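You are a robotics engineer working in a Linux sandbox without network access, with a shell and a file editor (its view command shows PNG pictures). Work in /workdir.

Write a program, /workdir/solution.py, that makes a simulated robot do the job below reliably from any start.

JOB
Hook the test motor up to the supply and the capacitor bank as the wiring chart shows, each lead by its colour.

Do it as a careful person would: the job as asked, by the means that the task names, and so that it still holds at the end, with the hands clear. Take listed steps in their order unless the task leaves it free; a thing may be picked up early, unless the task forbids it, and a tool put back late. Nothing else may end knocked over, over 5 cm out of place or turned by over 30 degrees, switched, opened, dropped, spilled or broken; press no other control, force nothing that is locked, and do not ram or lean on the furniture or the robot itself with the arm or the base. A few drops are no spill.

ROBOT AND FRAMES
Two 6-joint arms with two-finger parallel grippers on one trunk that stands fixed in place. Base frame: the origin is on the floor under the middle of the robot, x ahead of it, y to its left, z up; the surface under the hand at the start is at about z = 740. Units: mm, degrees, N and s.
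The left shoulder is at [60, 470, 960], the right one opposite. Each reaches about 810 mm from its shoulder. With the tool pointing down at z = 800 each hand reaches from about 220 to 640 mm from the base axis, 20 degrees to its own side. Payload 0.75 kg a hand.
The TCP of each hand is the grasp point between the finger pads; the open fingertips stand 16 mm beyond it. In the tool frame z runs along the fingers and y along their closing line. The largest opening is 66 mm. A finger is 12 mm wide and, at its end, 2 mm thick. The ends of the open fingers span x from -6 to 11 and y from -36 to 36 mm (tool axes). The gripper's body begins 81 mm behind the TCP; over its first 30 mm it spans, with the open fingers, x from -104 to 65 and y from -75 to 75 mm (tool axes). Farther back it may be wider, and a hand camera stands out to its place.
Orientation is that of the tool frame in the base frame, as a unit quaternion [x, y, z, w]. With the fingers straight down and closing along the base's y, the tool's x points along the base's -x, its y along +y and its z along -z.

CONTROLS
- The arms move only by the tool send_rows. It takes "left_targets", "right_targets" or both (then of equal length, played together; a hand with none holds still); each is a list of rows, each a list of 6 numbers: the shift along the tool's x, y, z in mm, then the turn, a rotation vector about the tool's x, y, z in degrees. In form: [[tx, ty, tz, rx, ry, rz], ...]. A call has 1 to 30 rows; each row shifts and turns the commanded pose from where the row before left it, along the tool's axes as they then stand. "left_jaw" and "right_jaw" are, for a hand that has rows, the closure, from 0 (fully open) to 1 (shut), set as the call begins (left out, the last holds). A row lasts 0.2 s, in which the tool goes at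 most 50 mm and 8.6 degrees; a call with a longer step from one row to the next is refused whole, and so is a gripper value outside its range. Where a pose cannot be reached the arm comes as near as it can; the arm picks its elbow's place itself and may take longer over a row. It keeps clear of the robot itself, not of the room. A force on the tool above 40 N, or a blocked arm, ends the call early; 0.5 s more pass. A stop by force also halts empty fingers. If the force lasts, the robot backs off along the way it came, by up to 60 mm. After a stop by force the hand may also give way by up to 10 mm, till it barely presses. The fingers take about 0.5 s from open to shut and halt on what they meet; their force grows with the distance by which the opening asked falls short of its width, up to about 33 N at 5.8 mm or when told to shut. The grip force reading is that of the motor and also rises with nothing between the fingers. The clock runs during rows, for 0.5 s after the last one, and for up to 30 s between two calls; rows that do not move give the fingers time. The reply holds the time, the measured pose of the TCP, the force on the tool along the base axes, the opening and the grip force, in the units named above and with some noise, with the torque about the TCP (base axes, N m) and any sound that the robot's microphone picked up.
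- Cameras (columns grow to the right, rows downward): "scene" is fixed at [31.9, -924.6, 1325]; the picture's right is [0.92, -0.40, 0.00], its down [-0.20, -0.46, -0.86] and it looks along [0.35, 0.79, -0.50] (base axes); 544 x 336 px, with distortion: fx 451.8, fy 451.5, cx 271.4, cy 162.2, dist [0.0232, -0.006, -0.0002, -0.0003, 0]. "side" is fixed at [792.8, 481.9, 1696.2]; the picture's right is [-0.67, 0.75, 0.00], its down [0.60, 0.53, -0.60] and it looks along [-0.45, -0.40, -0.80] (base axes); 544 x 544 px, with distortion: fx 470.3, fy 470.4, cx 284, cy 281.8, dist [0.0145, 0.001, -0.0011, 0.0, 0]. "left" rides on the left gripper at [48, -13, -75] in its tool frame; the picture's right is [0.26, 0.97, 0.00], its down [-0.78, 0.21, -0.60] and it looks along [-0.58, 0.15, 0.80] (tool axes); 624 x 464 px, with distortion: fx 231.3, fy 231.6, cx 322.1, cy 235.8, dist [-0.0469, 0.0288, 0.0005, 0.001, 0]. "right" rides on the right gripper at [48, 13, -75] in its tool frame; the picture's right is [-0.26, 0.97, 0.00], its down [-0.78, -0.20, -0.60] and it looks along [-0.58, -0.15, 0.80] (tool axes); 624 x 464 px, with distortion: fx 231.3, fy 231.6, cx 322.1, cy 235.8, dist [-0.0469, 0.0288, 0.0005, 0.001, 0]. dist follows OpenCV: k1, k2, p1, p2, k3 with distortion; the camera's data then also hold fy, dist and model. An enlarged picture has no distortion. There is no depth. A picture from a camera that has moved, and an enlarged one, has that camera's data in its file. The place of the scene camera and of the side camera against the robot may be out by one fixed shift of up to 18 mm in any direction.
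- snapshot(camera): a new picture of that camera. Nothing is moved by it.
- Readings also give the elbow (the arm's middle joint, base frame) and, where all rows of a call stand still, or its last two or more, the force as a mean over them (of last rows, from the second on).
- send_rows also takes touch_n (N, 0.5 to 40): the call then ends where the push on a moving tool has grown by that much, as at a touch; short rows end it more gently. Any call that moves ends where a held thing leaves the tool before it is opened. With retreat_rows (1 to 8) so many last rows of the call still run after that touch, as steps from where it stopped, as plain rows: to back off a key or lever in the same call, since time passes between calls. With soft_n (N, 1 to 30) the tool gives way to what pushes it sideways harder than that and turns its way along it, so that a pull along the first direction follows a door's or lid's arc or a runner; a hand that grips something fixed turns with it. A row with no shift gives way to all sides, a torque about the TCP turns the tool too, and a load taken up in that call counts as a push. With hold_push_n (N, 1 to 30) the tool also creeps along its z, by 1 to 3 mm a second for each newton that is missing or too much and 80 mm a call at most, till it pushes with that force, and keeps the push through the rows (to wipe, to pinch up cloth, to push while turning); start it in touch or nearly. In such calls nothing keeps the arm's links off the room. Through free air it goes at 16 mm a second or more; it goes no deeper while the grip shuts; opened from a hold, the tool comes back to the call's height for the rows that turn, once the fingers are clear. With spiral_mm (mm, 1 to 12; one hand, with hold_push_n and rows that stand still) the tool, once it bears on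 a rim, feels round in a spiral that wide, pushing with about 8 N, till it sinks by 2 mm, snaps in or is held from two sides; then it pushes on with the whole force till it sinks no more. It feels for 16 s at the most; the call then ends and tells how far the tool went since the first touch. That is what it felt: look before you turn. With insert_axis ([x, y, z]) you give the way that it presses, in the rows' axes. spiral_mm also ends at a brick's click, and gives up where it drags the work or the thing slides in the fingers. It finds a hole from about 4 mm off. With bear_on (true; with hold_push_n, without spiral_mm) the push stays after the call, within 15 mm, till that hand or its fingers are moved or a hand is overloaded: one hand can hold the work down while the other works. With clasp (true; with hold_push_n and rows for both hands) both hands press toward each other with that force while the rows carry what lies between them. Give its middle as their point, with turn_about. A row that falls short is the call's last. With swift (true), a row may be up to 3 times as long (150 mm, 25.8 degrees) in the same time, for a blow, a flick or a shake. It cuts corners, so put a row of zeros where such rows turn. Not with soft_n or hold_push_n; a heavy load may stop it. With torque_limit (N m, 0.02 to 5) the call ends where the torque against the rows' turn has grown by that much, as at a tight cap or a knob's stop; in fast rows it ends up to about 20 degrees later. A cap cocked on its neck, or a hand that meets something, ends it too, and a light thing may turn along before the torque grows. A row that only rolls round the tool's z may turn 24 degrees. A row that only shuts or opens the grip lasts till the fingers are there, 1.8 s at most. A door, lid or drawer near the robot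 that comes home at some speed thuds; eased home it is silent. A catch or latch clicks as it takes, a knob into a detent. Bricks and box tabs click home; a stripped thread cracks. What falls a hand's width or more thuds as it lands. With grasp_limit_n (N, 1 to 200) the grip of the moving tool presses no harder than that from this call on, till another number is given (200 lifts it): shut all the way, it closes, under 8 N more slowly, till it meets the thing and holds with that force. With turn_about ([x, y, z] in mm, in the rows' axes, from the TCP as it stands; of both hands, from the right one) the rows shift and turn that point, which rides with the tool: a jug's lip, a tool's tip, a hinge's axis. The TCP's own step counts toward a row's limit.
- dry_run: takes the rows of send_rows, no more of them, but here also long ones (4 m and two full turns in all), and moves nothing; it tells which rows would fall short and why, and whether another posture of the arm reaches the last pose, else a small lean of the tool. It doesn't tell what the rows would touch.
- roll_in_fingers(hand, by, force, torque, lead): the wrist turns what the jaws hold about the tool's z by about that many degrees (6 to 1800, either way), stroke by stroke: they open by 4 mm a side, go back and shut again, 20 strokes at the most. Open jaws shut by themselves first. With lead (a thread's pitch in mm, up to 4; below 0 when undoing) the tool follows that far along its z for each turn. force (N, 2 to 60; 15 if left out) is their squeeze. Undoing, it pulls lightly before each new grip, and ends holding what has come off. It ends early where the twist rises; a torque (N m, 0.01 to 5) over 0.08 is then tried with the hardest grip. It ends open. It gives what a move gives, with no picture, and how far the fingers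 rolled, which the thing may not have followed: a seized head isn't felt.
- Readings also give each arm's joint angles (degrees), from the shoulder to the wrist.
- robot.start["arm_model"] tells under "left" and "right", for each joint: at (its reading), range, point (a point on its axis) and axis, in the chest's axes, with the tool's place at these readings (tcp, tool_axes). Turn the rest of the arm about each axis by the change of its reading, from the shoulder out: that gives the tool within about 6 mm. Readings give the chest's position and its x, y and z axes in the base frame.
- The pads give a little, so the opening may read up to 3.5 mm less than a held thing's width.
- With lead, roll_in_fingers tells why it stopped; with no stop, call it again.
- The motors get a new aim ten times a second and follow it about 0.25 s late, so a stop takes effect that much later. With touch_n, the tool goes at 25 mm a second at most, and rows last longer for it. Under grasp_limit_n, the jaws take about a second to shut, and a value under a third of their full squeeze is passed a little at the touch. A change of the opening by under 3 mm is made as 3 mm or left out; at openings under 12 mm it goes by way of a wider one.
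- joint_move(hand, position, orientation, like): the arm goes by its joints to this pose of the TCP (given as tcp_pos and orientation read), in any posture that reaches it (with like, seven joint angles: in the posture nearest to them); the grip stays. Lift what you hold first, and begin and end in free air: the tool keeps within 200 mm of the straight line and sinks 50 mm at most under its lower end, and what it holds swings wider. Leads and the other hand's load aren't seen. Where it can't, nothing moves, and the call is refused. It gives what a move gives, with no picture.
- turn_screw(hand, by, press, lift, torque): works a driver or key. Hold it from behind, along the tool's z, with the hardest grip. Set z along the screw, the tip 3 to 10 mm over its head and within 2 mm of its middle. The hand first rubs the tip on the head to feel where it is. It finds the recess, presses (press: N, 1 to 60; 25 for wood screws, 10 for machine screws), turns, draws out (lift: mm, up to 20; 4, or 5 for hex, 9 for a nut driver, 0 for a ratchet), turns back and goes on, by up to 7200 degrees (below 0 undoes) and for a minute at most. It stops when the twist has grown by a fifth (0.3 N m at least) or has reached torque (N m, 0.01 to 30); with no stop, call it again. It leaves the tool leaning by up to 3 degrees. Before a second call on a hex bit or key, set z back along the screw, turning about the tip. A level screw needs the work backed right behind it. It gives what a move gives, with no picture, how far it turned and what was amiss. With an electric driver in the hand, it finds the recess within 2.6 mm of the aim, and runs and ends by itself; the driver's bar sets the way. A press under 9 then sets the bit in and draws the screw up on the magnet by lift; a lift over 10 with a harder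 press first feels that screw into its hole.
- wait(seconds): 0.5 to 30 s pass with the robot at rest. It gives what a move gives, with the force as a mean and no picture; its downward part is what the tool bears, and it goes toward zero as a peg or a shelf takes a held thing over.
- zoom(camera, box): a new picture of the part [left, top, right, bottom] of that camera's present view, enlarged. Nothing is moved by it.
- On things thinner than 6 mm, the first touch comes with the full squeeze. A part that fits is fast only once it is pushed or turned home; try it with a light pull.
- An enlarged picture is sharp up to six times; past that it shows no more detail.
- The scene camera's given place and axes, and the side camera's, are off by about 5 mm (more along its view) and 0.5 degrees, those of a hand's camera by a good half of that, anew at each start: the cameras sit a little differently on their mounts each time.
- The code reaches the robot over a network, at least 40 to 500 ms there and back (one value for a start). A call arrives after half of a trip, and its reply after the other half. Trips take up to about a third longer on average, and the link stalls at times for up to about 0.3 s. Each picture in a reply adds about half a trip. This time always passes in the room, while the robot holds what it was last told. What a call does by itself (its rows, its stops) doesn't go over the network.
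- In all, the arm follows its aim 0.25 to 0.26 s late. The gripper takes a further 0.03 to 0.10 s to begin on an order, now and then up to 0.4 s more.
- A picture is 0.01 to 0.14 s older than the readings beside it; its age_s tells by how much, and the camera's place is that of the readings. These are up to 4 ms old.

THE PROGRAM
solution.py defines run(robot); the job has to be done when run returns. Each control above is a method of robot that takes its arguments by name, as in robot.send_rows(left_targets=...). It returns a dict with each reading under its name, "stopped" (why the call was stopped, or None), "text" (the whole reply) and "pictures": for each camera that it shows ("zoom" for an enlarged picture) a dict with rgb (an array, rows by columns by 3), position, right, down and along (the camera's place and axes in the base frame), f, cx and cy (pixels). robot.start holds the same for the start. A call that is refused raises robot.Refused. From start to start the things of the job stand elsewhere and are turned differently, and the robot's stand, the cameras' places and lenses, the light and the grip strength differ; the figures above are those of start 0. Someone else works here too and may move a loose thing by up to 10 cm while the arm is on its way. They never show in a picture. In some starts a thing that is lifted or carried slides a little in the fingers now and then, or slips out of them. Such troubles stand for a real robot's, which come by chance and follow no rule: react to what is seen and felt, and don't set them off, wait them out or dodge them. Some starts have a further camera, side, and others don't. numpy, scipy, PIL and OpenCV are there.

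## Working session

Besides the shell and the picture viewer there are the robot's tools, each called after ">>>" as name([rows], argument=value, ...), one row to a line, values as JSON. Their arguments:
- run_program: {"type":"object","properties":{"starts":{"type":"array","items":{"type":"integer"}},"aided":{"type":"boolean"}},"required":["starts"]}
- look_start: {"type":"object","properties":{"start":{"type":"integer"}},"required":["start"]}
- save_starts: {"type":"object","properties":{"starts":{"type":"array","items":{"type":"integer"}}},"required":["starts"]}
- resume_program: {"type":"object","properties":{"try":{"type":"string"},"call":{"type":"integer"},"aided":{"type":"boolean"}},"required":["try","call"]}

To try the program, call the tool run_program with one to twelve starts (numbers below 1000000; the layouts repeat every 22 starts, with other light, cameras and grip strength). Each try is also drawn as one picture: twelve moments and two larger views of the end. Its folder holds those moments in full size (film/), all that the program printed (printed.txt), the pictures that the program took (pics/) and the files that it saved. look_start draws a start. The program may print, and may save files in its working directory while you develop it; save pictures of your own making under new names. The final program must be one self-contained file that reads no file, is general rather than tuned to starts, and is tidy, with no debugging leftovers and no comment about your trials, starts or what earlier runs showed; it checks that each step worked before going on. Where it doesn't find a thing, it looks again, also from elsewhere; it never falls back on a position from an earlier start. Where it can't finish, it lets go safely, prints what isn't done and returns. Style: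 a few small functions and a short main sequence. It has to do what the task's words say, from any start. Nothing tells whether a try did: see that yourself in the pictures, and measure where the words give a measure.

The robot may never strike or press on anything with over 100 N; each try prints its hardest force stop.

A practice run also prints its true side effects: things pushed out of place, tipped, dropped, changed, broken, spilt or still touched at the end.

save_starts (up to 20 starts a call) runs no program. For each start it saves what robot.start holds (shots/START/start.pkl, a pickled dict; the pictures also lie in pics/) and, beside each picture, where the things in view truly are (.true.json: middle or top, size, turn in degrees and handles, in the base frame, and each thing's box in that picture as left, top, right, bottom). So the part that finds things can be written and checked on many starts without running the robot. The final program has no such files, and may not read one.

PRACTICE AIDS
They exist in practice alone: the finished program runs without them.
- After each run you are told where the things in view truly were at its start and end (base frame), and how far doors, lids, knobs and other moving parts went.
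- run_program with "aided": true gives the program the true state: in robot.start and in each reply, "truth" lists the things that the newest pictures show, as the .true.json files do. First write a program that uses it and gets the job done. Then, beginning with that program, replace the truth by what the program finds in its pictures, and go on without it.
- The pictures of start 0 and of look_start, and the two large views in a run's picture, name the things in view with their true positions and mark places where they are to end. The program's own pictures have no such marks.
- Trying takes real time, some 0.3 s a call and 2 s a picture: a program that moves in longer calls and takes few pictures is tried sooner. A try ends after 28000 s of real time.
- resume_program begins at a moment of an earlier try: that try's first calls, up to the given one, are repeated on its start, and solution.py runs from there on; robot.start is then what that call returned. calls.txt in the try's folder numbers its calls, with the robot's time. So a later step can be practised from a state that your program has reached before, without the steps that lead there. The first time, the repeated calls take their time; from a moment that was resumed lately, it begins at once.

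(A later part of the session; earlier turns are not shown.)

View /workdir/v/a.png

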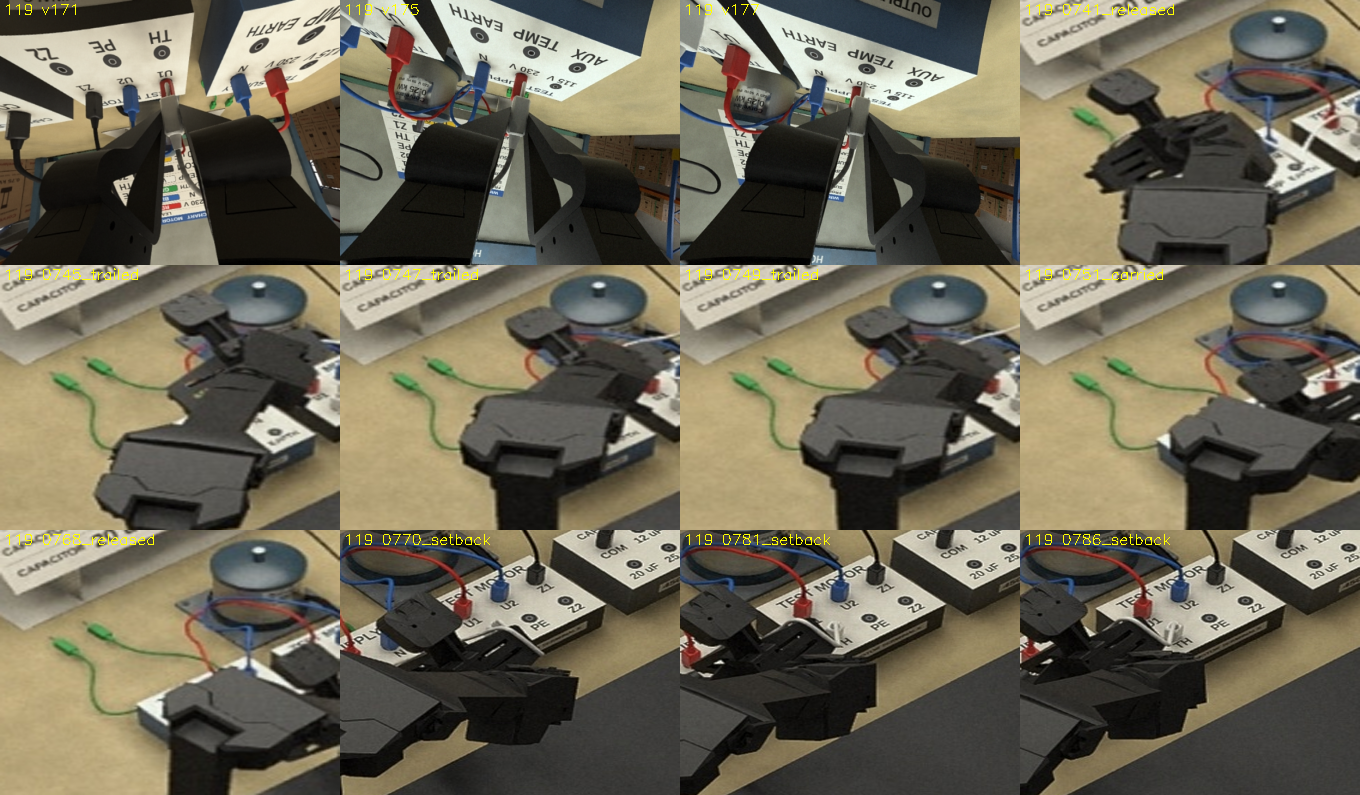

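```bash
cd /workdir && wc -l src/*.py
```

```text
  108 src/a_geom.py
  151 src/b_view.py
  174 src/c_find.py
   48 src/d_panel.py
  230 src/e_arm.py
  175 src/f_bench.py
  145 src/g_plan.py
   85 src/h_search.py
  364 src/i_act.py
  124 src/j_main.py
 1604 total
```

```bash
cd /workdir && cat src/a_geom.py src/b_view.py src/c_find.py
```

```text
from contextlib import suppress
from functools import partial
from itertools import permutations, product
from types import SimpleNamespace

import cv2
import numpy as np
from scipy import ndimage
from scipy.optimize import least_squares
from scipy.spatial.transform import Rotation

UP = np.array([0.0, 0.0, 1.0])
TABLE_Z = 740.0
RANDOM = np.random.default_rng(0)


class Setback(Exception):
    """A step did not work out and has to be begun again."""


class Stop(Setback):
    """The robot has ended a move early."""


def frame(rotation=np.eye(3), position=(0, 0, 0)):
    pose = np.eye(4)
    pose[:3, :3], pose[:3, 3] = rotation, position
    return pose


def shift(*vector):
    return frame(position=np.ravel(vector))


def turn(axis, degrees):
    c, s = np.cos(np.radians(degrees)), np.sin(np.radians(degrees))
    i, j = {"x": (1, 2), "y": (2, 0), "z": (0, 1)}[axis]
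    pose = np.eye(4)
    pose[i, i], pose[i, j], pose[j, i], pose[j, j] = c, -s, s, c
    return pose


def twist(six):
    """The pose for a shift (mm) and a rotation vector (degrees)."""
    return frame(cv2.Rodrigues(np.radians(np.array(six[3:], float)))[0], six[:3])


def untwist(pose):
    return np.concatenate([pose[:3, 3], Rotation.from_matrix(pose[:3, :3]).as_rotvec(degrees=True)])


def place(pose, points):
    return np.asarray(points) @ pose[:3, :3].T + pose[:3, 3]


def wrap(degrees):
    return (degrees + 180) % 360 - 180


def azimuth(vector):
    return np.degrees(np.arctan2(vector[1], vector[0]))


inv, norm = np.linalg.inv, np.linalg.norm


def unit(vectors):
    return vectors / norm(vectors, axis=-1, keepdims=True)


def block(xs, ys, zs):
    return np.array([(x, y, z) for x in xs for y in ys for z in zs], float)


def ring(radius, z, corners=16):
    a = np.linspace(0, 2 * np.pi, corners, endpoint=False)
    return np.c_[radius * np.cos(a), radius * np.sin(a), np.full(corners, z)]


def moved(points, sixes):
    """The points under each of many twists."""
    return points @ Rotation.from_rotvec(sixes[:, 3:], degrees=True).as_matrix().transpose(0, 2, 1) + sixes[:, None, :3]


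def evolve(score, spread, caution, count=2000):
    """The twist within about a spread that scores best, and its score; the search narrows from stage to stage."""
    x = RANDOM.normal(size=(5 * count, 6))
    for stage in range(8):
        total = score(x * spread, stage) - caution * (x ** 2).sum(1)
        best = x[np.argsort(-total)[:max(count // 12 >> stage, 10)]]
        x = RANDOM.choice(best, count) + RANDOM.normal(size=(count, 6)) * RANDOM.random((count, 1)) * 0.5 * 0.67 ** stage
        x[0] = best[0]
    return twist(best[0] * spread), total.max()


# A plug's frame lies in the middle of its body, with z along the pin.
BODY = np.vstack([block((-6.5, 6.5), (-5, 5), (-12.5, 12.5)), block((-5, 5), (-6.5, 6.5), (-12.5, 12.5)),
                  block((-5, 5), (-5, 5), (-14, 14))])
PIN = np.vstack([ring(1.85, 14), ring(1.85, 26), ring(1.1, 28)])
BOOT = np.vstack([ring(4.3, -14), ring(2.8, -24)])
PLUG = [BODY, PIN, BOOT]


def finger(gap, side):
    """One finger as convex pieces in the tool frame."""
    tip = np.vstack([block((6.5, -6), (0, 2), (17,)), block((14, -13), (0, 17), (-20,))])
    root = np.vstack([tip[4:], block((20, -15), (3, 33), (-30,)), block((20, -22), (6, 40), (-45, -68))])
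    return [(part + (0, gap / 2, 0)) * (1, side, 1) for part in (tip, root)]


class View:
    """A picture with its camera's pose, as the arm's readings have it."""

    def __init__(self, picture, camera=None, hand=None, gap=None, tint=None):
        self.picture, self.hand, self.gap, self.tint, self.maps = picture, hand, gap, tint, {}
        self.camera = camera_pose(picture) if camera is None else camera
        self.size = np.array(picture["rgb"].shape[1::-1])
        logs = np.log(cv2.GaussianBlur(picture["rgb"].astype(np.float32), (0, 0), 0.8) + 6)
        self.tones = logs @ np.float32([[1, -0.5, 1 / 3], [-1, -0.5, 1 / 3], [0, 1, 1 / 3]])
        self.hidden = np.zeros(logs.shape[:2], np.float32)
        if hand is not None:
            self.hide(finger(gap, 1) + finger(gap, -1), [hand])

    def project(self, points):
        local = (points - self.camera[:3, 3]) @ self.camera[:3, :3]
        depth = np.maximum(local[..., 2], 1)
        x, y = local[..., 0] / depth, local[..., 1] / depth
        p = self.picture
        if "dist" in p:
            k1, k2, p1, p2, _ = p["dist"]
            r = np.minimum(x * x + y * y, 4)
            gain = 1 + k1 * r + k2 * r * r
            x, y = x * gain + 2 * p1 * x * y + p2 * (r + 2 * x * x), y * gain + p1 * (r + 2 * y * y) + 2 * p2 * x * y
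        return np.stack([p["f"] * x + p["cx"], p.get("fy", p["f"]) * y + p["cy"]], -1)

    def cover(self, parts):
        """The pixels that these convex pieces cover."""
        mask = np.zeros(self.size[::-1], np.float32)
        for part in parts:
            corners = self.project(part).clip(-2e4, 2e4).astype(np.int32)
            cv2.fillConvexPoly(mask, cv2.convexHull(corners), 1)
        return mask

    def hide(self, parts, poses):
        """Leaves out of all searches what a shape covers at these poses."""
        self.hidden = np.maximum(self.hidden, self.cover([place(pose, part) for pose in poses for part in parts]))

    def likeness(self, colour):
        if colour not in self.maps:
            self.maps[colour] = colour_map(self, colour, self.tint)
        return self.maps[colour]

    def pixels_per_mm(self, point):
        return self.picture["f"] / max((point - self.camera[:3, 3]) @ self.camera[:3, 2], 1)


def camera_pose(picture):
    axes = np.c_[picture["right"], picture["down"], picture["along"]]
    return frame(Rotation.from_matrix(axes).as_matrix(), picture["position"])


def sample(image, pixels, outside=0):
    return cv2.remap(image, np.float32(pixels), None, cv2.INTER_LINEAR, borderValue=(outside,) * 3)


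def outline(view, parts, pose, spacing):
    """Points on the visible silhouette of convex pieces, their outward normals in the picture, and their pieces."""
    hulls = [view.project(place(pose, part)).astype(np.float32) for part in parts]
    order = [cv2.convexHull(hull, returnPoints=False)[:, 0] for hull in hulls]
    points, normals, pieces = [], [], []
    for k, (part, hull, ring_order) in enumerate(zip(parts, hulls, order)):
        corners, flat = part[np.r_[ring_order, ring_order[0]]], hull[np.r_[ring_order, ring_order[0]]]
        steps = np.diff(flat, axis=0)
        run = np.r_[0, np.cumsum(norm(steps, axis=1))]
        if run[-1] < 4:
            continue
        at = np.linspace(0, run[-1], int(np.clip(run[-1] / spacing, 8, 120)), endpoint=False) + 0.01
        edge = np.searchsorted(run, at) - 1
        share = ((at - run[edge]) / (run[edge + 1] - run[edge]))[:, None]
        pixels = flat[edge] + share * steps[edge]
        free = np.ones(len(at), bool)
        for j, other in enumerate(hulls):
            if j != k and np.all(other.min(0) < flat.max(0) + 2) and np.all(other.max(0) > flat.min(0) - 2):
                free &= [cv2.pointPolygonTest(other[order[j]], (float(u), float(v)), True) < -1.5 for u, v in pixels]
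        points.append((corners[edge] + share * (corners[edge + 1] - corners[edge]))[free])
        normals.append((steps[edge][:, ::-1] * (1, -1) / norm(steps[edge], axis=1)[:, None])[free])
        pieces.append(np.full(free.sum(), k))
    if not points:
        return np.zeros((0, 3)), np.zeros((0, 2)), np.zeros(0, int)
    return np.vstack(points), np.vstack(normals), np.concatenate(pieces)


def find_edges(view, points, normals, pieces, reach, strength):
    """For each outline point the best edge within reach (pixels) along its normal; NaN where there is none."""
    offsets = np.arange(-np.ceil(reach) - 3, np.ceil(reach) + 3.1, 0.5)
    pixels = view.project(points)
    lines = pixels[:, None] + offsets[:, None] * normals[:, None]
    score = strength(view, lines, pieces)
    usable = ndimage.maximum_filter1d(sample(view.hidden, lines, 1), 11, axis=1) < 0.1
    peak = (score >= ndimage.maximum_filter1d(score, 5, axis=1)) & usable & (np.abs(offsets) <= reach)
    best = np.argmax(score * peak * (1 - 0.4 * (offsets / reach) ** 2), axis=1).clip(1, len(offsets) - 2)
    before, top, after = (score[np.arange(len(best)), best + k] for k in (-1, 0, 1))
    offset = offsets[best] + 0.25 * (after - before) / np.maximum(2 * top - before - after, 1e-6)
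    found = peak[np.arange(len(best)), best] & (top > 1)
    return np.where(found, (pixels * normals).sum(1) + offset, np.nan), usable[:, len(offsets) // 2]


def fit_shape(views, parts, guess, spread, strength, reaches, start=None):
    """Moves a shape onto the edges in the views.

    The pose may leave the guess by about spread (mm and degrees, in the shape's axes); reaches are the search
    widths of the rounds in mm. Gives the pose, and for each piece the share of its visible outline on an edge.
    """
    spread = np.array(spread, float)
    x = np.zeros(6) if start is None else untwist(inv(guess) @ start) / spread
    for reach in reaches:
        pose, seen = guess @ twist(x * spread), []
        for view in views:
            scale = np.median([view.pixels_per_mm(place(pose, part).mean(0)) for part in parts])
            points, normals, pieces = outline(view, parts, pose, max(scale, 2))
            if len(points):
                width = max(reach * scale, 2)
                goal, visible = find_edges(view, place(pose, points), normals, pieces, width, strength)
                seen.append((view, points[visible], normals[visible], goal[visible], pieces[visible], width))
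        if not seen:
            return pose, np.zeros(len(parts))

        def misses(x):
            pose = guess @ twist(x * spread)
            return np.concatenate([((view.project(place(pose, points)) * normals).sum(1) - goal) / width
                                   for view, points, normals, goal, _, width in seen])

        for _ in range(5):
            miss = misses(x)
            good = np.isfinite(miss)
            slope = np.array([misses(x + 0.01 * e) - miss for e in np.eye(6)]).T[good] / 0.01
            weighted = slope.T * 3 / (1 + (miss[good] / 0.4) ** 2)
            x = x - np.linalg.solve(weighted @ slope + np.eye(6), weighted @ miss[good] + x)
    hit, pieces = np.abs(misses(x)) < 0.6, np.concatenate([s[4] for s in seen])
    shares = np.bincount(pieces, hit, len(parts)) / np.maximum(np.bincount(pieces, minlength=len(parts)), 8)
    return guess @ twist(x * spread), shares


def dark_edge(view, lines, pieces=None):
    """Edge strength for things that are darker than what surrounds them."""
    bright = np.exp(sample(view.tones, lines)[..., 2])
    return ndimage.gaussian_filter1d(bright, 1.5, axis=1, order=1) / (bright.max(1, keepdims=True) * 0.01)


def plug_edge(colour):
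    """Edge strength for a plug: its colour ends at the rim of body and boot, and the bare pin has any rim."""
    def strength(view, lines, pieces):
        change = norm(ndimage.gaussian_filter1d(sample(view.tones, lines), 1.5, axis=1, order=1) * (1, 1, 0.4), axis=2)
        rim = np.minimum(change, 0.02 + change / 4) / 0.006
        likeness = ndimage.uniform_filter1d(sample(view.likeness(colour), lines), 5, axis=1)
        inside = np.maximum(np.roll(likeness, 5, axis=1), 0.7 if colour == "white" else 0.1)
        body = dark_edge(view, lines) if colour == "black" else rim * (0.1 + inside * (1 - np.roll(likeness, -5, axis=1)))
        return np.where(pieces[:, None] == 1, 0.9 * rim, body)
    return strength


def ramp(value, low, high):
    return np.clip((value - low) / (high - low), 0, 1)


def colour_map(view, colour, table):
    """How much each pixel looks like a lead of this colour, judged against the bench top's tint."""
    red, blue = view.tones[..., 0] - table[0], view.tones[..., 1] - table[1]
    bench = (np.abs(red) < 0.06) & (np.abs(blue) < 0.1)
    bright = view.tones[..., 2] - np.median(view.tones[..., 2][bench] if bench.mean() > 0.03 else view.tones[..., 2])
    grey = ramp(blue, 0.08, 0.2) * ramp(blue, 0.6, 0.45) * ramp(np.abs(red + 0.08), 0.25, 0.15)
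    dim = ramp(blue, 0.02, 0.15) * ramp(blue, 0.6, 0.45) * ramp(np.abs(red), 0.35, 0.25)
    bluish = ramp(blue, 0.45, 0.65) * ramp(red, -0.12, -0.22)
    gloom, shade = (top - view.tones[..., 2] for top in np.percentile(view.tones[::4, ::4, 2], (90, 98)))
    sooty = ramp(gloom, 0.7, 1.1) * ramp(blue, -0.15, -0.05) * ramp(blue, 0.6, 0.45) * ramp(np.abs(red), 0.35, 0.25)
    return np.float32({
        "red": ramp(red, 0.2, 0.4),
        "blue": bluish * ramp(bright, -1.1, -0.8),  # the supply's sides are a darker blue
        "green": ramp(red, -0.22, -0.4) * ramp(blue, 0.5, 0.35),
        "yellow": ramp(blue, -0.12, -0.3) * ramp(red, 0.35, 0.25),
        "white": grey * ramp(bright, -0.25, -0.05),
        "black": np.maximum(dim * ramp(bright, -0.25, -0.45), grey * ramp(bright, 0.2, 0.05)),  # its faces shine
        "dark": dim * ramp(bright, -0.25, -0.45),
        "sooty": sooty,
        "pale": dim * ramp(shade, 1.3, 0.9),
        "bluish": bluish,
    }[colour]) * (1 - view.hidden)


def top_view(view, image, low, high, z, scale, outside=0):
    """The image as seen from straight above on the plane at z, and that plane's points."""
    x, y = np.meshgrid(np.arange(low[0], high[0], 1 / scale), np.arange(low[1], high[1], 1 / scale), indexing="ij")
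    points = np.stack([x, y, np.full_like(x, z)], -1)
    return sample(image, view.project(points), outside), points


def lying(position, heading):
    """The pose of a plug that lies flat, its pin toward the heading and its x up."""
    return shift(position) @ turn("z", heading) @ turn("y", 90) @ turn("z", 180)


PLUG_SPOTS = [(block((-9, -4.5, 0, 4.5, 9), (-4, 0, 4), (0,)), 1.0), (block((-16, -19, -22), (0,), (0,)), 0.4),
              (block((-8, 0, 8), (-12, 12), (0,)), -0.5), (block((19, 23), (-5, 5), (0,)), -0.4),
              (block((-21,), (-8, 8), (0,)), -0.2), (block((20, 24, 34), (0,), (0,)), -0.3)]


def spot_plugs(flat, points):
    """Poses of plug-shaped patches in a view from above, with their scores."""
    thick = cv2.blur(flat, (9, 9))
    labels, count = ndimage.label(thick > 0.62)
    flat, found = cv2.GaussianBlur(flat, (0, 0), 1), []
    headings = np.arange(0, 360, 6)
    turns = np.array([turn("z", heading)[:2, :2] for heading in headings])
    for k, box in enumerate(ndimage.find_objects(labels), 1):
        cells = np.argwhere(labels[box] == k) + (box[0].start, box[1].start)
        if not 12 < len(cells) < 2500:
            continue
        cells = cells[np.all(cells % 2 == 0, axis=1)]
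        if not len(cells):
            continue
        score = 0
        for spots, weight in PLUG_SPOTS:
            at = cells[:, None, None] + spots[:, :2] @ turns.transpose(0, 2, 1)
            score = score + weight * ndimage.map_coordinates(flat, np.moveaxis(at, -1, 0), order=1).mean(-1)
        while score.max() > 0.6:
            i, j = np.unravel_index(score.argmax(), score.shape)
            found.append((score[i, j], lying(points[tuple(cells[i])], headings[j])))
            local = (cells - cells[i]) @ turns[j]
            score[(np.abs(local[:, 0]) < 26) & (np.abs(local[:, 1]) < 12)] = 0
    return found


def spot_lying(views, colour, middle, reach, floors):
    """Plugs of a colour that seem to lie on one of the floors near a point, as (score, pose), the best first."""
    spots = []
    raised = 5.5 if colour == "white" else 0.0  # of a white plug only the upper face shows well
    for floor in floors:
        tops = [top_view(view, view.likeness(colour), middle[:2] - reach, middle[:2] + reach, floor + 6.5 + raised, 1)
                for view in views]
        spots += spot_plugs(np.mean([flat for flat, _ in tops], axis=0), tops[0][1])
    return sorted([(score, shift(-raised * UP) @ pose) for score, pose in spots if score > 0.8], key=lambda s: -s[0])


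def filled_with(views, colour, pose, part=0.8 * BODY):
    """How much of a part of a plug at this pose has a colour."""
    masks = [view.cover([place(pose, part)]) * (1 - view.hidden) for view in views]
    return np.mean([(view.likeness(colour) * mask).sum() / (mask.sum() + 1) for view, mask in zip(views, masks)])


def measure_lying(views, colour, score, guess, spread=(4, 3, 3, 6, 12, 10)):
    """The pose of a plug that was spotted, if its outline and its colour bear that out."""
    pose, shares = fit_shape(views, PLUG, guess, spread, plug_edge(colour), (3, 1.8, 1, 0.6))
    own, dark = filled_with(views, colour, pose), filled_with(views, "dark", pose, BOOT * (0.7, 0.7, 1))
    log('    lying', colour, [v.n for v in views], pose[:3, 3], azimuth(pose[:, 2]), 'tilt', np.degrees(np.arcsin(pose[2, 2])), 'score', score, shares, own, dark)
    if score + shares @ (0.6, 0.15, 0.25) > 1.55 and shares[0] > 0.45 and own > 0.2 and (dark > 0.5) == (colour == "black"):
        return pose


# Spots on and round a hanging plug (along its axis, on beyond that in the picture, across, up), and what its colour counts there.
HANGING_SPOTS = [(np.array(list(product(*ranges)), float), weight) for *ranges, weight in (
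    ((-11, -5, 0, 5, 11), (0,), (-5, 0, 5), (0,), 1.0), ((-18, -22, -25), (0,), (0,), (0,), 0.25),
    ((-26,), (0,), (0,), (5, 10, 16), 0.25), ((-12, 0, 12), (0,), (-11.5, 11.5), (0,), -0.6),
    ((14,), (9, 13), (-5, 5), (0,), -0.3), ((-14,), (-9, -16), (-7, 7), (0,), -0.3))]


def spot_hanging(views, colour, guess, spread):
    """The pose near the guess at which a plug on its cord best covers the colour, and its score."""
    spots = np.vstack([points for points, _ in HANGING_SPOTS])
    weights = np.concatenate([np.full(len(points), weight / len(points)) for points, weight in HANGING_SPOTS])
    maps = [cv2.GaussianBlur(view.likeness(colour), (0, 0), view.pixels_per_mm(guess[:3, 3])) for view in views]

    def score(sixes, _):
        middles, ends = np.moveaxis(place(guess, moved(np.array([0 * UP, UP]), sixes)), 1, 0)
        total = 0
        for view, likeness in zip(views, maps):
            rays = unit(middles - view.camera[:3, 3])
            across = unit(np.cross(ends - middles, rays))
            axes = np.stack([ends - middles, np.cross(rays, across), across, UP + 0 * rays], 1)
            total += sample(likeness, view.project(middles[:, None] + spots @ axes)) @ weights / len(views)
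        return total

    change, best = evolve(score, (*spread, 0), 0.015, 3000)
    return guess @ change, best


def measure_hanging(views, colour, guess, doubt):
    """The pose of a plug that hangs within some doubt (mm) of a guess, however it is tipped, and how well it shows."""
    tone = {"black": "sooty", "white": "pale", "blue": "bluish"}.get(colour, colour)
    edge, fits = plug_edge(colour if colour == "black" else tone), []
    for tipping in (8, 35):
        rough, score = spot_hanging(views, tone, guess, (*doubt, tipping, tipping))
        for yaw in (0, -30, 30):
            pose, shares = fit_shape(views, PLUG, rough @ turn("z", yaw), (3, 3, 3, 8, 8, 15), edge, (3, 1.8, 1, 0.5, 0.3))
            fits.append((pose, 0.5 * score + shares @ (1, 0.3, 0.3)))
    pose, quality = max(fits, key=lambda fit: fit[1])
    log('    hanging', [v.n for v in views], pose[:3, 3], untwist(inv(guess) @ pose), 'quality', quality)
    return pose, quality


# The edges of a plug as they show from its x side: those that run along it, and those that run across.
LONG_EDGES = np.vstack([np.linspace(a, b, count) * (1, side, 1) for side in (1, -1) for a, b, count in (
    ((6.5, 5.05, -11), (6.5, 5.05, 11), 10), ((5.05, 6.5, -11), (5.05, 6.5, 11), 10),
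    ((0, 1.8, 18), (0, 1.8, 25), 6), ((0, 4, -16.5), (0, 2.9, -23), 5))])
SHORT_EDGES = np.vstack([block((6.5,), np.linspace(-4, 4, 6), (-12.55, 12.55)), block((5.05,), np.linspace(-4, 4, 6), (-14, 14)),
                         block((0,), np.linspace(-0.4, 0.4, 6), (28,)), block((2.6,), (-1, 0, 1), (-24,))])


def edge_maps(flat, axis):
    """The edges that cross one axis of a picture, blurred less and less."""
    slope = norm(ndimage.gaussian_filter(flat, (2.5, 0.7, 0) if axis else (0.7, 2, 0), order=(1 - axis, axis, 0)), axis=2)
    ridges = np.float32((slope >= ndimage.maximum_filter1d(slope, 3, axis=axis)) * slope / (slope + 0.02))
    return [cv2.GaussianBlur(ridges, (0, 0), blur) * blur * 2.5 for blur in np.maximum(2.5 * 0.8 ** np.arange(8), 1.2)]


def fit_held(view, meant):
    """The pose of a plug that may have slid or tipped between the fingers, and how well it shows."""
    z, y = np.meshgrid(np.arange(-36, 42, 1 / 6), np.arange(-16, 16, 1 / 6), indexing="ij")
    flat = sample(view.tones, view.project(place(meant, np.stack([0 * y + 5, y, z], -1))))
    eye, maps = place(inv(meant), view.camera[:3, 3]), (edge_maps(flat, 1), edge_maps(flat, 0))

    def fit(tilt):
        guess = shift(-3 * UP) @ turn("y", tilt) @ shift(3 * UP)

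        def score(sixes, stage):
            rays = [place(guess, moved(points, sixes)) - eye for points in (LONG_EDGES, SHORT_EDGES)]
            hits = [sample(edges[stage], (eye + ray * (5 - eye[0]) / ray[..., :1] + (0, 16, 36))[..., 1:] * 6)
                    for edges, ray in zip(maps, rays)]
            return np.hstack(hits).mean(1) - 0.0006 * abs(tilt)

        change, best = evolve(score, (3, 1, 3.5, 1, 6, 1), 0.004, 900)
        return meant @ guess @ change, best

    return max((fit(tilt) for tilt in (0, -12, 12, 28, -30, 48)), key=lambda item: item[1])
```

```bash
cd /workdir && cat src/d_panel.py src/e_arm.py
```

```text
# The panel's frame lies in the motor's middle rear socket, with the base frame's axes.
BOXES = {"supply": (165, 8, "115 V,230 V,N,AUX,TEMP,EARTH"), "motor": (0, 0, "U1,U2,Z1,TH,PE,Z2"),
         "capacitor": (-165, 8, "COM,12 uF,16 uF,20 uF,25 uF,30 uF")}
SOCKETS = {label: np.array([-40.0 * (k // 3), y + 42 * (1 - k % 3), z])
           for y, z, labels in BOXES.values() for k, label in enumerate(labels.split(","))}
SOCKET_RINGS = [ring(7.1, 0, 24) + at for at in SOCKETS.values()]
BOX_HEIGHT = 48.0
PANEL_Z = TABLE_Z + BOX_HEIGHT


def search_panel(view, guess, spread):
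    """The pose near the guess at which the most sockets fall on dark rings in white."""
    bright = np.exp(view.tones[..., 2]) * (1 - view.hidden)
    white = np.percentile(bright, 98)
    inner = ring(4.8, 0, 6)
    outer = np.array([(11, 0, 0), (8, 8, 0), (8, -8, 0), (0, 11, 0), (0, -11, 0), (0, 20, 0), (0, -20, 0)])
    pivot = 0.3 * view.camera[:3, 3] + 0.7 * view.hand[:3, 3]
    spots = place(guess, np.vstack([at + np.vstack([inner, outer]) for at in SOCKETS.values()])) - pivot

    def score(sixes, _):
        shade = sample(bright, view.project(moved(spots, sixes) + pivot)).reshape(len(sixes), len(SOCKETS), -1)
        ground = np.sort(shade[..., len(inner):], axis=-1)[..., 1:4].mean(-1) + 1
        return (ramp(1 - shade[..., :len(inner)].mean(-1) / ground, 0.1, 0.7) * ramp(ground / white, 0.2, 0.6)).sum(1)

    return shift(pivot) @ evolve(score, spread, 0.03)[0] @ shift(-pivot) @ guess


def fit_panel(view, panel):
    """The panel's pose as a picture has it, and how much of each socket's rim shows."""
    return fit_shape([view], SOCKET_RINGS, panel, (2, 2, 2, 0.7, 0.7, 0.7), dark_edge, (2.5, 1.5, 0.7))


def spot_panel(view):
    """A rough pose of the panel, from the row of three white tops."""
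    bright = np.exp(view.tones[..., 2])
    white = np.float32(ramp(bright / np.percentile(bright, 98), 0.7, 0.85) * ramp(view.tones[..., 1] - view.tint[1], 0.05, 0.15))
    flat, points = top_view(view, white, (150, -500), (800, 500), PANEL_Z + 5, 0.25)
    best = (-np.inf, None)
    for yaw in range(-20, 21, 5):
        x, y, _ = np.moveaxis(place(turn("z", -yaw), block(range(-160, 161, 4), range(-300, 301, 4), (0,))), -1, 0)
        edge = np.maximum(np.abs(x + 16) - 52, np.abs(np.abs(np.abs(y) - 82.5) - 82.5) - 69)
        pattern = np.where(edge < 0, 1, -1.0 * (edge < 25)).reshape(81, -1)
        score = cv2.filter2D(flat, -1, pattern, borderType=cv2.BORDER_CONSTANT)
        at = points.reshape(-1, 3)[score.argmax()]
        best = max(best, (score.max(), shift(at[0], at[1], PANEL_Z) @ turn("z", yaw)), key=lambda item: item[0])
    return best[1]


# How far each joint comes to rest from its command (degrees), and its stiffness (N m per radian).
SAG = np.array([0.0, 1.0, 0.4, 0.0, 0.2, 0.0])
SLACK = np.array([0.08, 0.55, 0.27, 0.0, 0.1, 0.0])
STIFFNESS = np.array([60.0, 230.0, 250.0, 70.0, 135.0, 30.0])


class Arm:
    """One arm with its camera. Joint angles are as read; poses are true ones, once the arm is calibrated."""

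    def __init__(self, robot, name):
        self.robot, self.name, self.side = robot, name, 1 if name == "left" else -1
        model = robot.start["arm_model"][name]
        shoulder, elbow, wrist = (np.array(model["point"][k]) for k in (1, 3, 5))
        self.shoulder = shoulder + np.round(robot.start["chest position"])
        self.upper, self.fore, self.reach = norm(elbow - shoulder), norm(wrist - elbow), norm(model["tcp"] - wrist)
        self.crook = np.degrees(np.arccos((elbow - shoulder)[2] / self.upper)) * np.sign(
            (elbow - shoulder)[:2] @ (wrist - shoulder)[:2]) - model["at"][1]
        self.low, self.high = np.delete(np.array(model["range"]), 2, 0).T
        self.high[2] = 159  # folded further, the forearm would meet the upper arm
        self.errors, self.tint, self.heard = np.zeros(12), None, ""
        self.held, self.meant = None, None  # a plug's pose in the tool frame, as last seen and as the grip was meant
        self.firm = False  # whether the grip is one for plugging in
        self.read(robot.start)
        self.command = self.joints - SAG
        self.lens = robot.start["pictures"][name]
        self.given_mount = inv(self.read_pose) @ camera_pose(self.lens)

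    def read(self, reply):
        name = self.name
        self.read_pose = frame(Rotation.from_quat(reply[name + "_orientation"]).as_matrix(), reply[name + "_tcp_pos"])
        self.joints = self.sharpen(np.delete(np.array(reply[name + "_joint angles"], float), 2), self.read_pose)
        self.gap = reply[name + "_finger_gap"]
        self.force = np.array(reply.get(name + "_mean force", reply[name + "_wrist_force"]))
        self.heard += "".join(line for line in reply["text"].splitlines() if line.startswith("heard"))
        self.reply = reply

    @property
    def pose(self):
        return self.forward(self.joints)

    @property
    def mount(self):
        return self.given_mount @ twist(self.errors[6:])

    def chain(self, q):
        s = -self.side
        base = shift(self.shoulder) @ turn("z", s * q[0])
        elbow = base @ turn("y", q[1] + self.crook) @ shift(0, 0, self.upper) @ turn("y", q[2] - self.crook)
        wrist = elbow @ shift(0, 0, self.fore) @ turn("z", s * q[3]) @ turn("y", q[4]) @ turn("z", s * q[5])
        return wrist @ shift(0, 0, self.reach)

    def forward(self, q):
        return self.chain(q + self.errors[:6])

    def jacobian(self, q, point=np.eye(4)):
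        """How a frame that rides on the tool shifts and turns along its own axes, per degree of each joint."""
        back = inv(self.chain(q) @ point)
        return np.array([untwist(back @ self.chain(q + 0.01 * e) @ point) for e in np.eye(6)]).T / 0.01

    def sharpen(self, q, pose):
        """Rounded joint angles, refined by the pose that was read with them."""
        slope = self.jacobian(q)
        return q + np.linalg.solve(slope.T @ slope + np.eye(6), slope.T @ untwist(inv(self.chain(q)) @ pose))

    def solve(self, pose, way=1):
        """The joint angles for a pose with the wrist bent forward (1) or back (-1), whether or not the arm can take them."""
        x, y, z = pose[:3, 3] - pose[:3, 2] * self.reach - self.shoulder
        far, s = np.clip(norm((x, y, z)), 120, self.upper + self.fore - 0.1), -self.side
        waist, slope = azimuth((x, y)), np.degrees(np.arctan2(np.hypot(x, y), z))
        lift = np.degrees(np.arccos((self.upper ** 2 + far ** 2 - self.fore ** 2) / (2 * self.upper * far)))
        drop = np.degrees(np.arccos((self.fore ** 2 + far ** 2 - self.upper ** 2) / (2 * self.fore * far)))
        m = (turn("z", waist) @ turn("y", slope + drop))[:3, :3].T @ pose[:3, :3]
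        roll, spin = azimuth(way * m[:, 2]), azimuth(way * m[2] * (-1, 1, 1))
        bend = way * np.degrees(np.arccos(np.clip(m[2, 2], -1, 1)))
        return wrap(np.array([s * waist, slope - lift - self.crook, lift + drop + self.crook, s * roll, bend, s * spin])
                    - self.errors[:6])

    def postures(self, pose, margin=4, way=1):
        """The joint angles that reach a pose with a margin to all limits, in a list that is empty if there are none."""
        q, far = self.solve(pose, way), norm(pose[:3, 3] - pose[:3, 2] * self.reach - self.shoulder)
        free = min((q - self.low).min(), (self.high - q).min(), abs(q[4]) / 1.5, self.upper + self.fore - far)
        return [q] if free > margin else []

    def toward(self, pose, q=None, point=np.eye(4), weights=(1, 1, 1, 3, 3, 3)):
        """The joint angles near q that bring a frame riding on the tool as close as they can to a pose."""
        q = self.joints if q is None else q
        weights, effort = np.array(weights, float), np.diag([0.1, 0.1, 0.1, 0.3, 0.3, 0.3]) ** 2
        for _ in range(6):
            slope = self.jacobian(q + self.errors[:6], point) * weights[:, None]
            miss = untwist(inv(self.forward(q) @ point) @ pose) * weights
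            step = np.linalg.solve(slope.T @ slope + effort, slope.T @ miss)
            q = np.clip(q + step / max(np.abs(step).max() / 15, 1), self.low + 1, self.high - 1)
            if np.abs(step).max() < 0.05:
                break
        return q

    def displaced(self, q, vector):
        """These joint angles with the tool moved by a vector and the wrist's joints as they are."""
        goal, q = self.forward(q)[:3, 3] + vector, q.copy()
        for _ in range(6):
            pose = self.forward(q)
            slope = pose[:3, :3] @ self.jacobian(q + self.errors[:6])[:3, :3]
            q[:3] += np.linalg.solve(slope.T @ slope + 0.05 * np.eye(3), slope.T @ (goal - pose[:3, 3])).clip(-15, 15)
            q[1:3] = np.clip(q[1:3], (self.low[1] + 4, self.crook + 10), self.high[1:3] - 4)
        return q

    def give(self, point):
        """How far a point that rides on the tool yields for each newton with which it is pushed up."""
        slope = np.degrees((self.pose @ point)[:3, :3] @ self.jacobian(self.joints + self.errors[:6], point)[:3])
        return slope @ (slope[2] / STIFFNESS) / 1000

    def check(self):
        if self.reply["stopped"]:
            self.command = self.joints
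            raise Stop(self.reply["stopped"])

    def rows_to(self, end, speed):
        """How many rows it takes to bring the command to these joint angles."""
        line = np.linspace(self.command, end, 9)
        steps = np.array([untwist(inv(self.chain(a)) @ self.chain(b)) for a, b in zip(line, line[1:])])
        return 1 + int(8 * max(norm(steps[:, :3], axis=1).max() / speed * 5, norm(steps[:, 3:], axis=1).max() / 8,
                               np.abs(line[1] - line[0]).max() / 12))

    def commands(self, path):
        """The commands for a path; in the last, each joint is told to go on by what will hold it back."""
        way = path[-1] - (path[-2] if len(path) > 1 else self.joints)
        last = np.where((np.abs(way) < 0.04) & (len(path) == 1), self.command, path[-1] - SAG + np.sign(way) * SLACK)
        return [q - SAG for q in path[:-1]] + [last]

    def move(self, *path, speed=200):
        """Goes through some postures; as rows may stick where the wrist is straight, it passes there by the joints."""
        way = np.sign(path[-1][4])
        if min(-way * self.joints[4], way * path[-1][4]) > 20:
            before, (beyond, *path) = ([q for q in path if side * q[4] > 8] for side in (-way, way))
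            if before:
                move({self: before}, speed)
            self.swing(beyond)
        if path:
            move({self: path}, speed)

    def note_lag(self, before):
        """Brings the remembered command in line with where the free arm has come to rest."""
        way, lag = self.joints - before, self.joints - self.command - SAG
        self.command = self.joints - SAG - np.where(np.abs(way) > 0.1, -np.sign(way) * SLACK, lag.clip(-SLACK, SLACK))

    def swing(self, q):
        """Goes to these joint angles by the joints, whichever way the wrist is bent."""
        pose, before = self.chain(q - SAG), self.joints
        try:
            self.read(self.robot.joint_move(hand=self.name, position=pose[:3, 3].tolist(), like=np.insert(q, 2, 0).tolist(),
                                            orientation=Rotation.from_matrix(pose[:3, :3]).as_quat().tolist()))
        except self.robot.Refused as refusal:
            raise Setback(refusal) from None
        self.check()
        self.command = q - SAG
        self.note_lag(before)

    def settle(self, pose, point=np.eye(4), within=1.0, speed=80, tries=4):
        """Brings a frame that rides on the tool to a nearby pose; gives the distance that is left."""
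        for _ in range(tries):
            self.move(self.toward(pose, point=point), speed=speed)
            miss = norm((self.pose @ point - pose)[:3, 3])
            if miss < within:
                break
        return miss

    def bear(self, force, aim, point=np.eye(4)):
        """One step toward pushing with a force at a frame that rides on the tool, which is kept turned like the aim."""
        pose, slope = self.pose @ point, self.jacobian(self.joints + self.errors[:6], point)
        torque = np.degrees(slope[:3].T @ pose[:3, :3].T @ (force + self.force)) / 1000
        tilt = untwist(inv(pose) @ aim) * (0, 0, 0, 0.8, 0.8, 0.8)
        upright = np.linalg.solve(slope.T @ slope + 0.03 * np.eye(6), slope.T @ tilt)
        with suppress(Setback):
            drive({self: [self.command + np.degrees(torque / STIFFNESS) + upright]}, speed=30)

    def grip(self, gap):
        self.held, self.firm = None, False
        for _ in range(3):
            with suppress(Setback):
                return send({self: np.zeros((3, 6))}, **{self.name + "_jaw": 1 - gap / 66})
        raise Setback("the fingers are held up")

    def look(self, point=None, width=None):
        """A picture from the hand's camera; with a point, enlarged to so many mm around it."""
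        if point is None:
            picture = self.robot.snapshot(camera=self.name)["pictures"][self.name]
        else:
            whole = View(self.lens, self.pose @ self.mount)
            half = whole.size * np.clip(width * whole.pixels_per_mm(point) / whole.size[1], 1 / 6, 1) / 2
            middle = np.clip(whole.project(point), half, whole.size - half)
            box = np.r_[middle - half, middle + half].round().astype(int).tolist()
            picture = self.robot.zoom(camera=self.name, box=box)["pictures"]["zoom"]
        self.joints = self.sharpen(self.joints, camera_pose(picture) @ inv(self.given_mount))
        return View(picture, self.pose @ self.mount, self.pose, self.gap, self.tint)


def send(rows, **options):
    """Plays rows on one arm or on both."""
    reply = next(iter(rows)).robot.send_rows(**{arm.name + "_targets": rows[arm].tolist() for arm in rows}, **options)
    for arm in rows:
        arm.read(reply)
        if reply["stopped"]:
            arm.command = arm.joints
    arm.check()


def drive(commands, speed):
    """Takes each arm's command through its joint angles, the arms keeping in step."""
    rows = {arm: [] for arm in commands}
    for ends in zip(*commands.values()):
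        count = max(arm.rows_to(end, speed) for arm, end in zip(commands, ends))
        for arm, end in zip(commands, ends):
            poses = [arm.chain(q) for q in np.linspace(arm.command, end, count + 1)]
            rows[arm] += [untwist(inv(a) @ b) for a, b in zip(poses, poses[1:])]
            arm.command = end
    for parts in zip(*(np.array_split(steps, (len(steps) + 27) // 28) for steps in rows.values())):
        send({arm: np.vstack([part, np.zeros((2, 6))]) for arm, part in zip(rows, parts)})


def move(paths, speed):
    """Takes each arm through its postures in free air."""
    before = {arm: path[-2] if len(path) > 1 else arm.joints for arm, path in paths.items()}
    drive({arm: arm.commands(path) for arm, path in paths.items()}, speed)
    for arm, path in paths.items():
        arm.note_lag(before[arm])
        if np.abs((arm.joints - path[-1]) * (1, 1, 1, 1, 3, 1)).max() > 60:
            log('  flipped', arm.joints, path[-1])
            arm.swing(path[-1])
```

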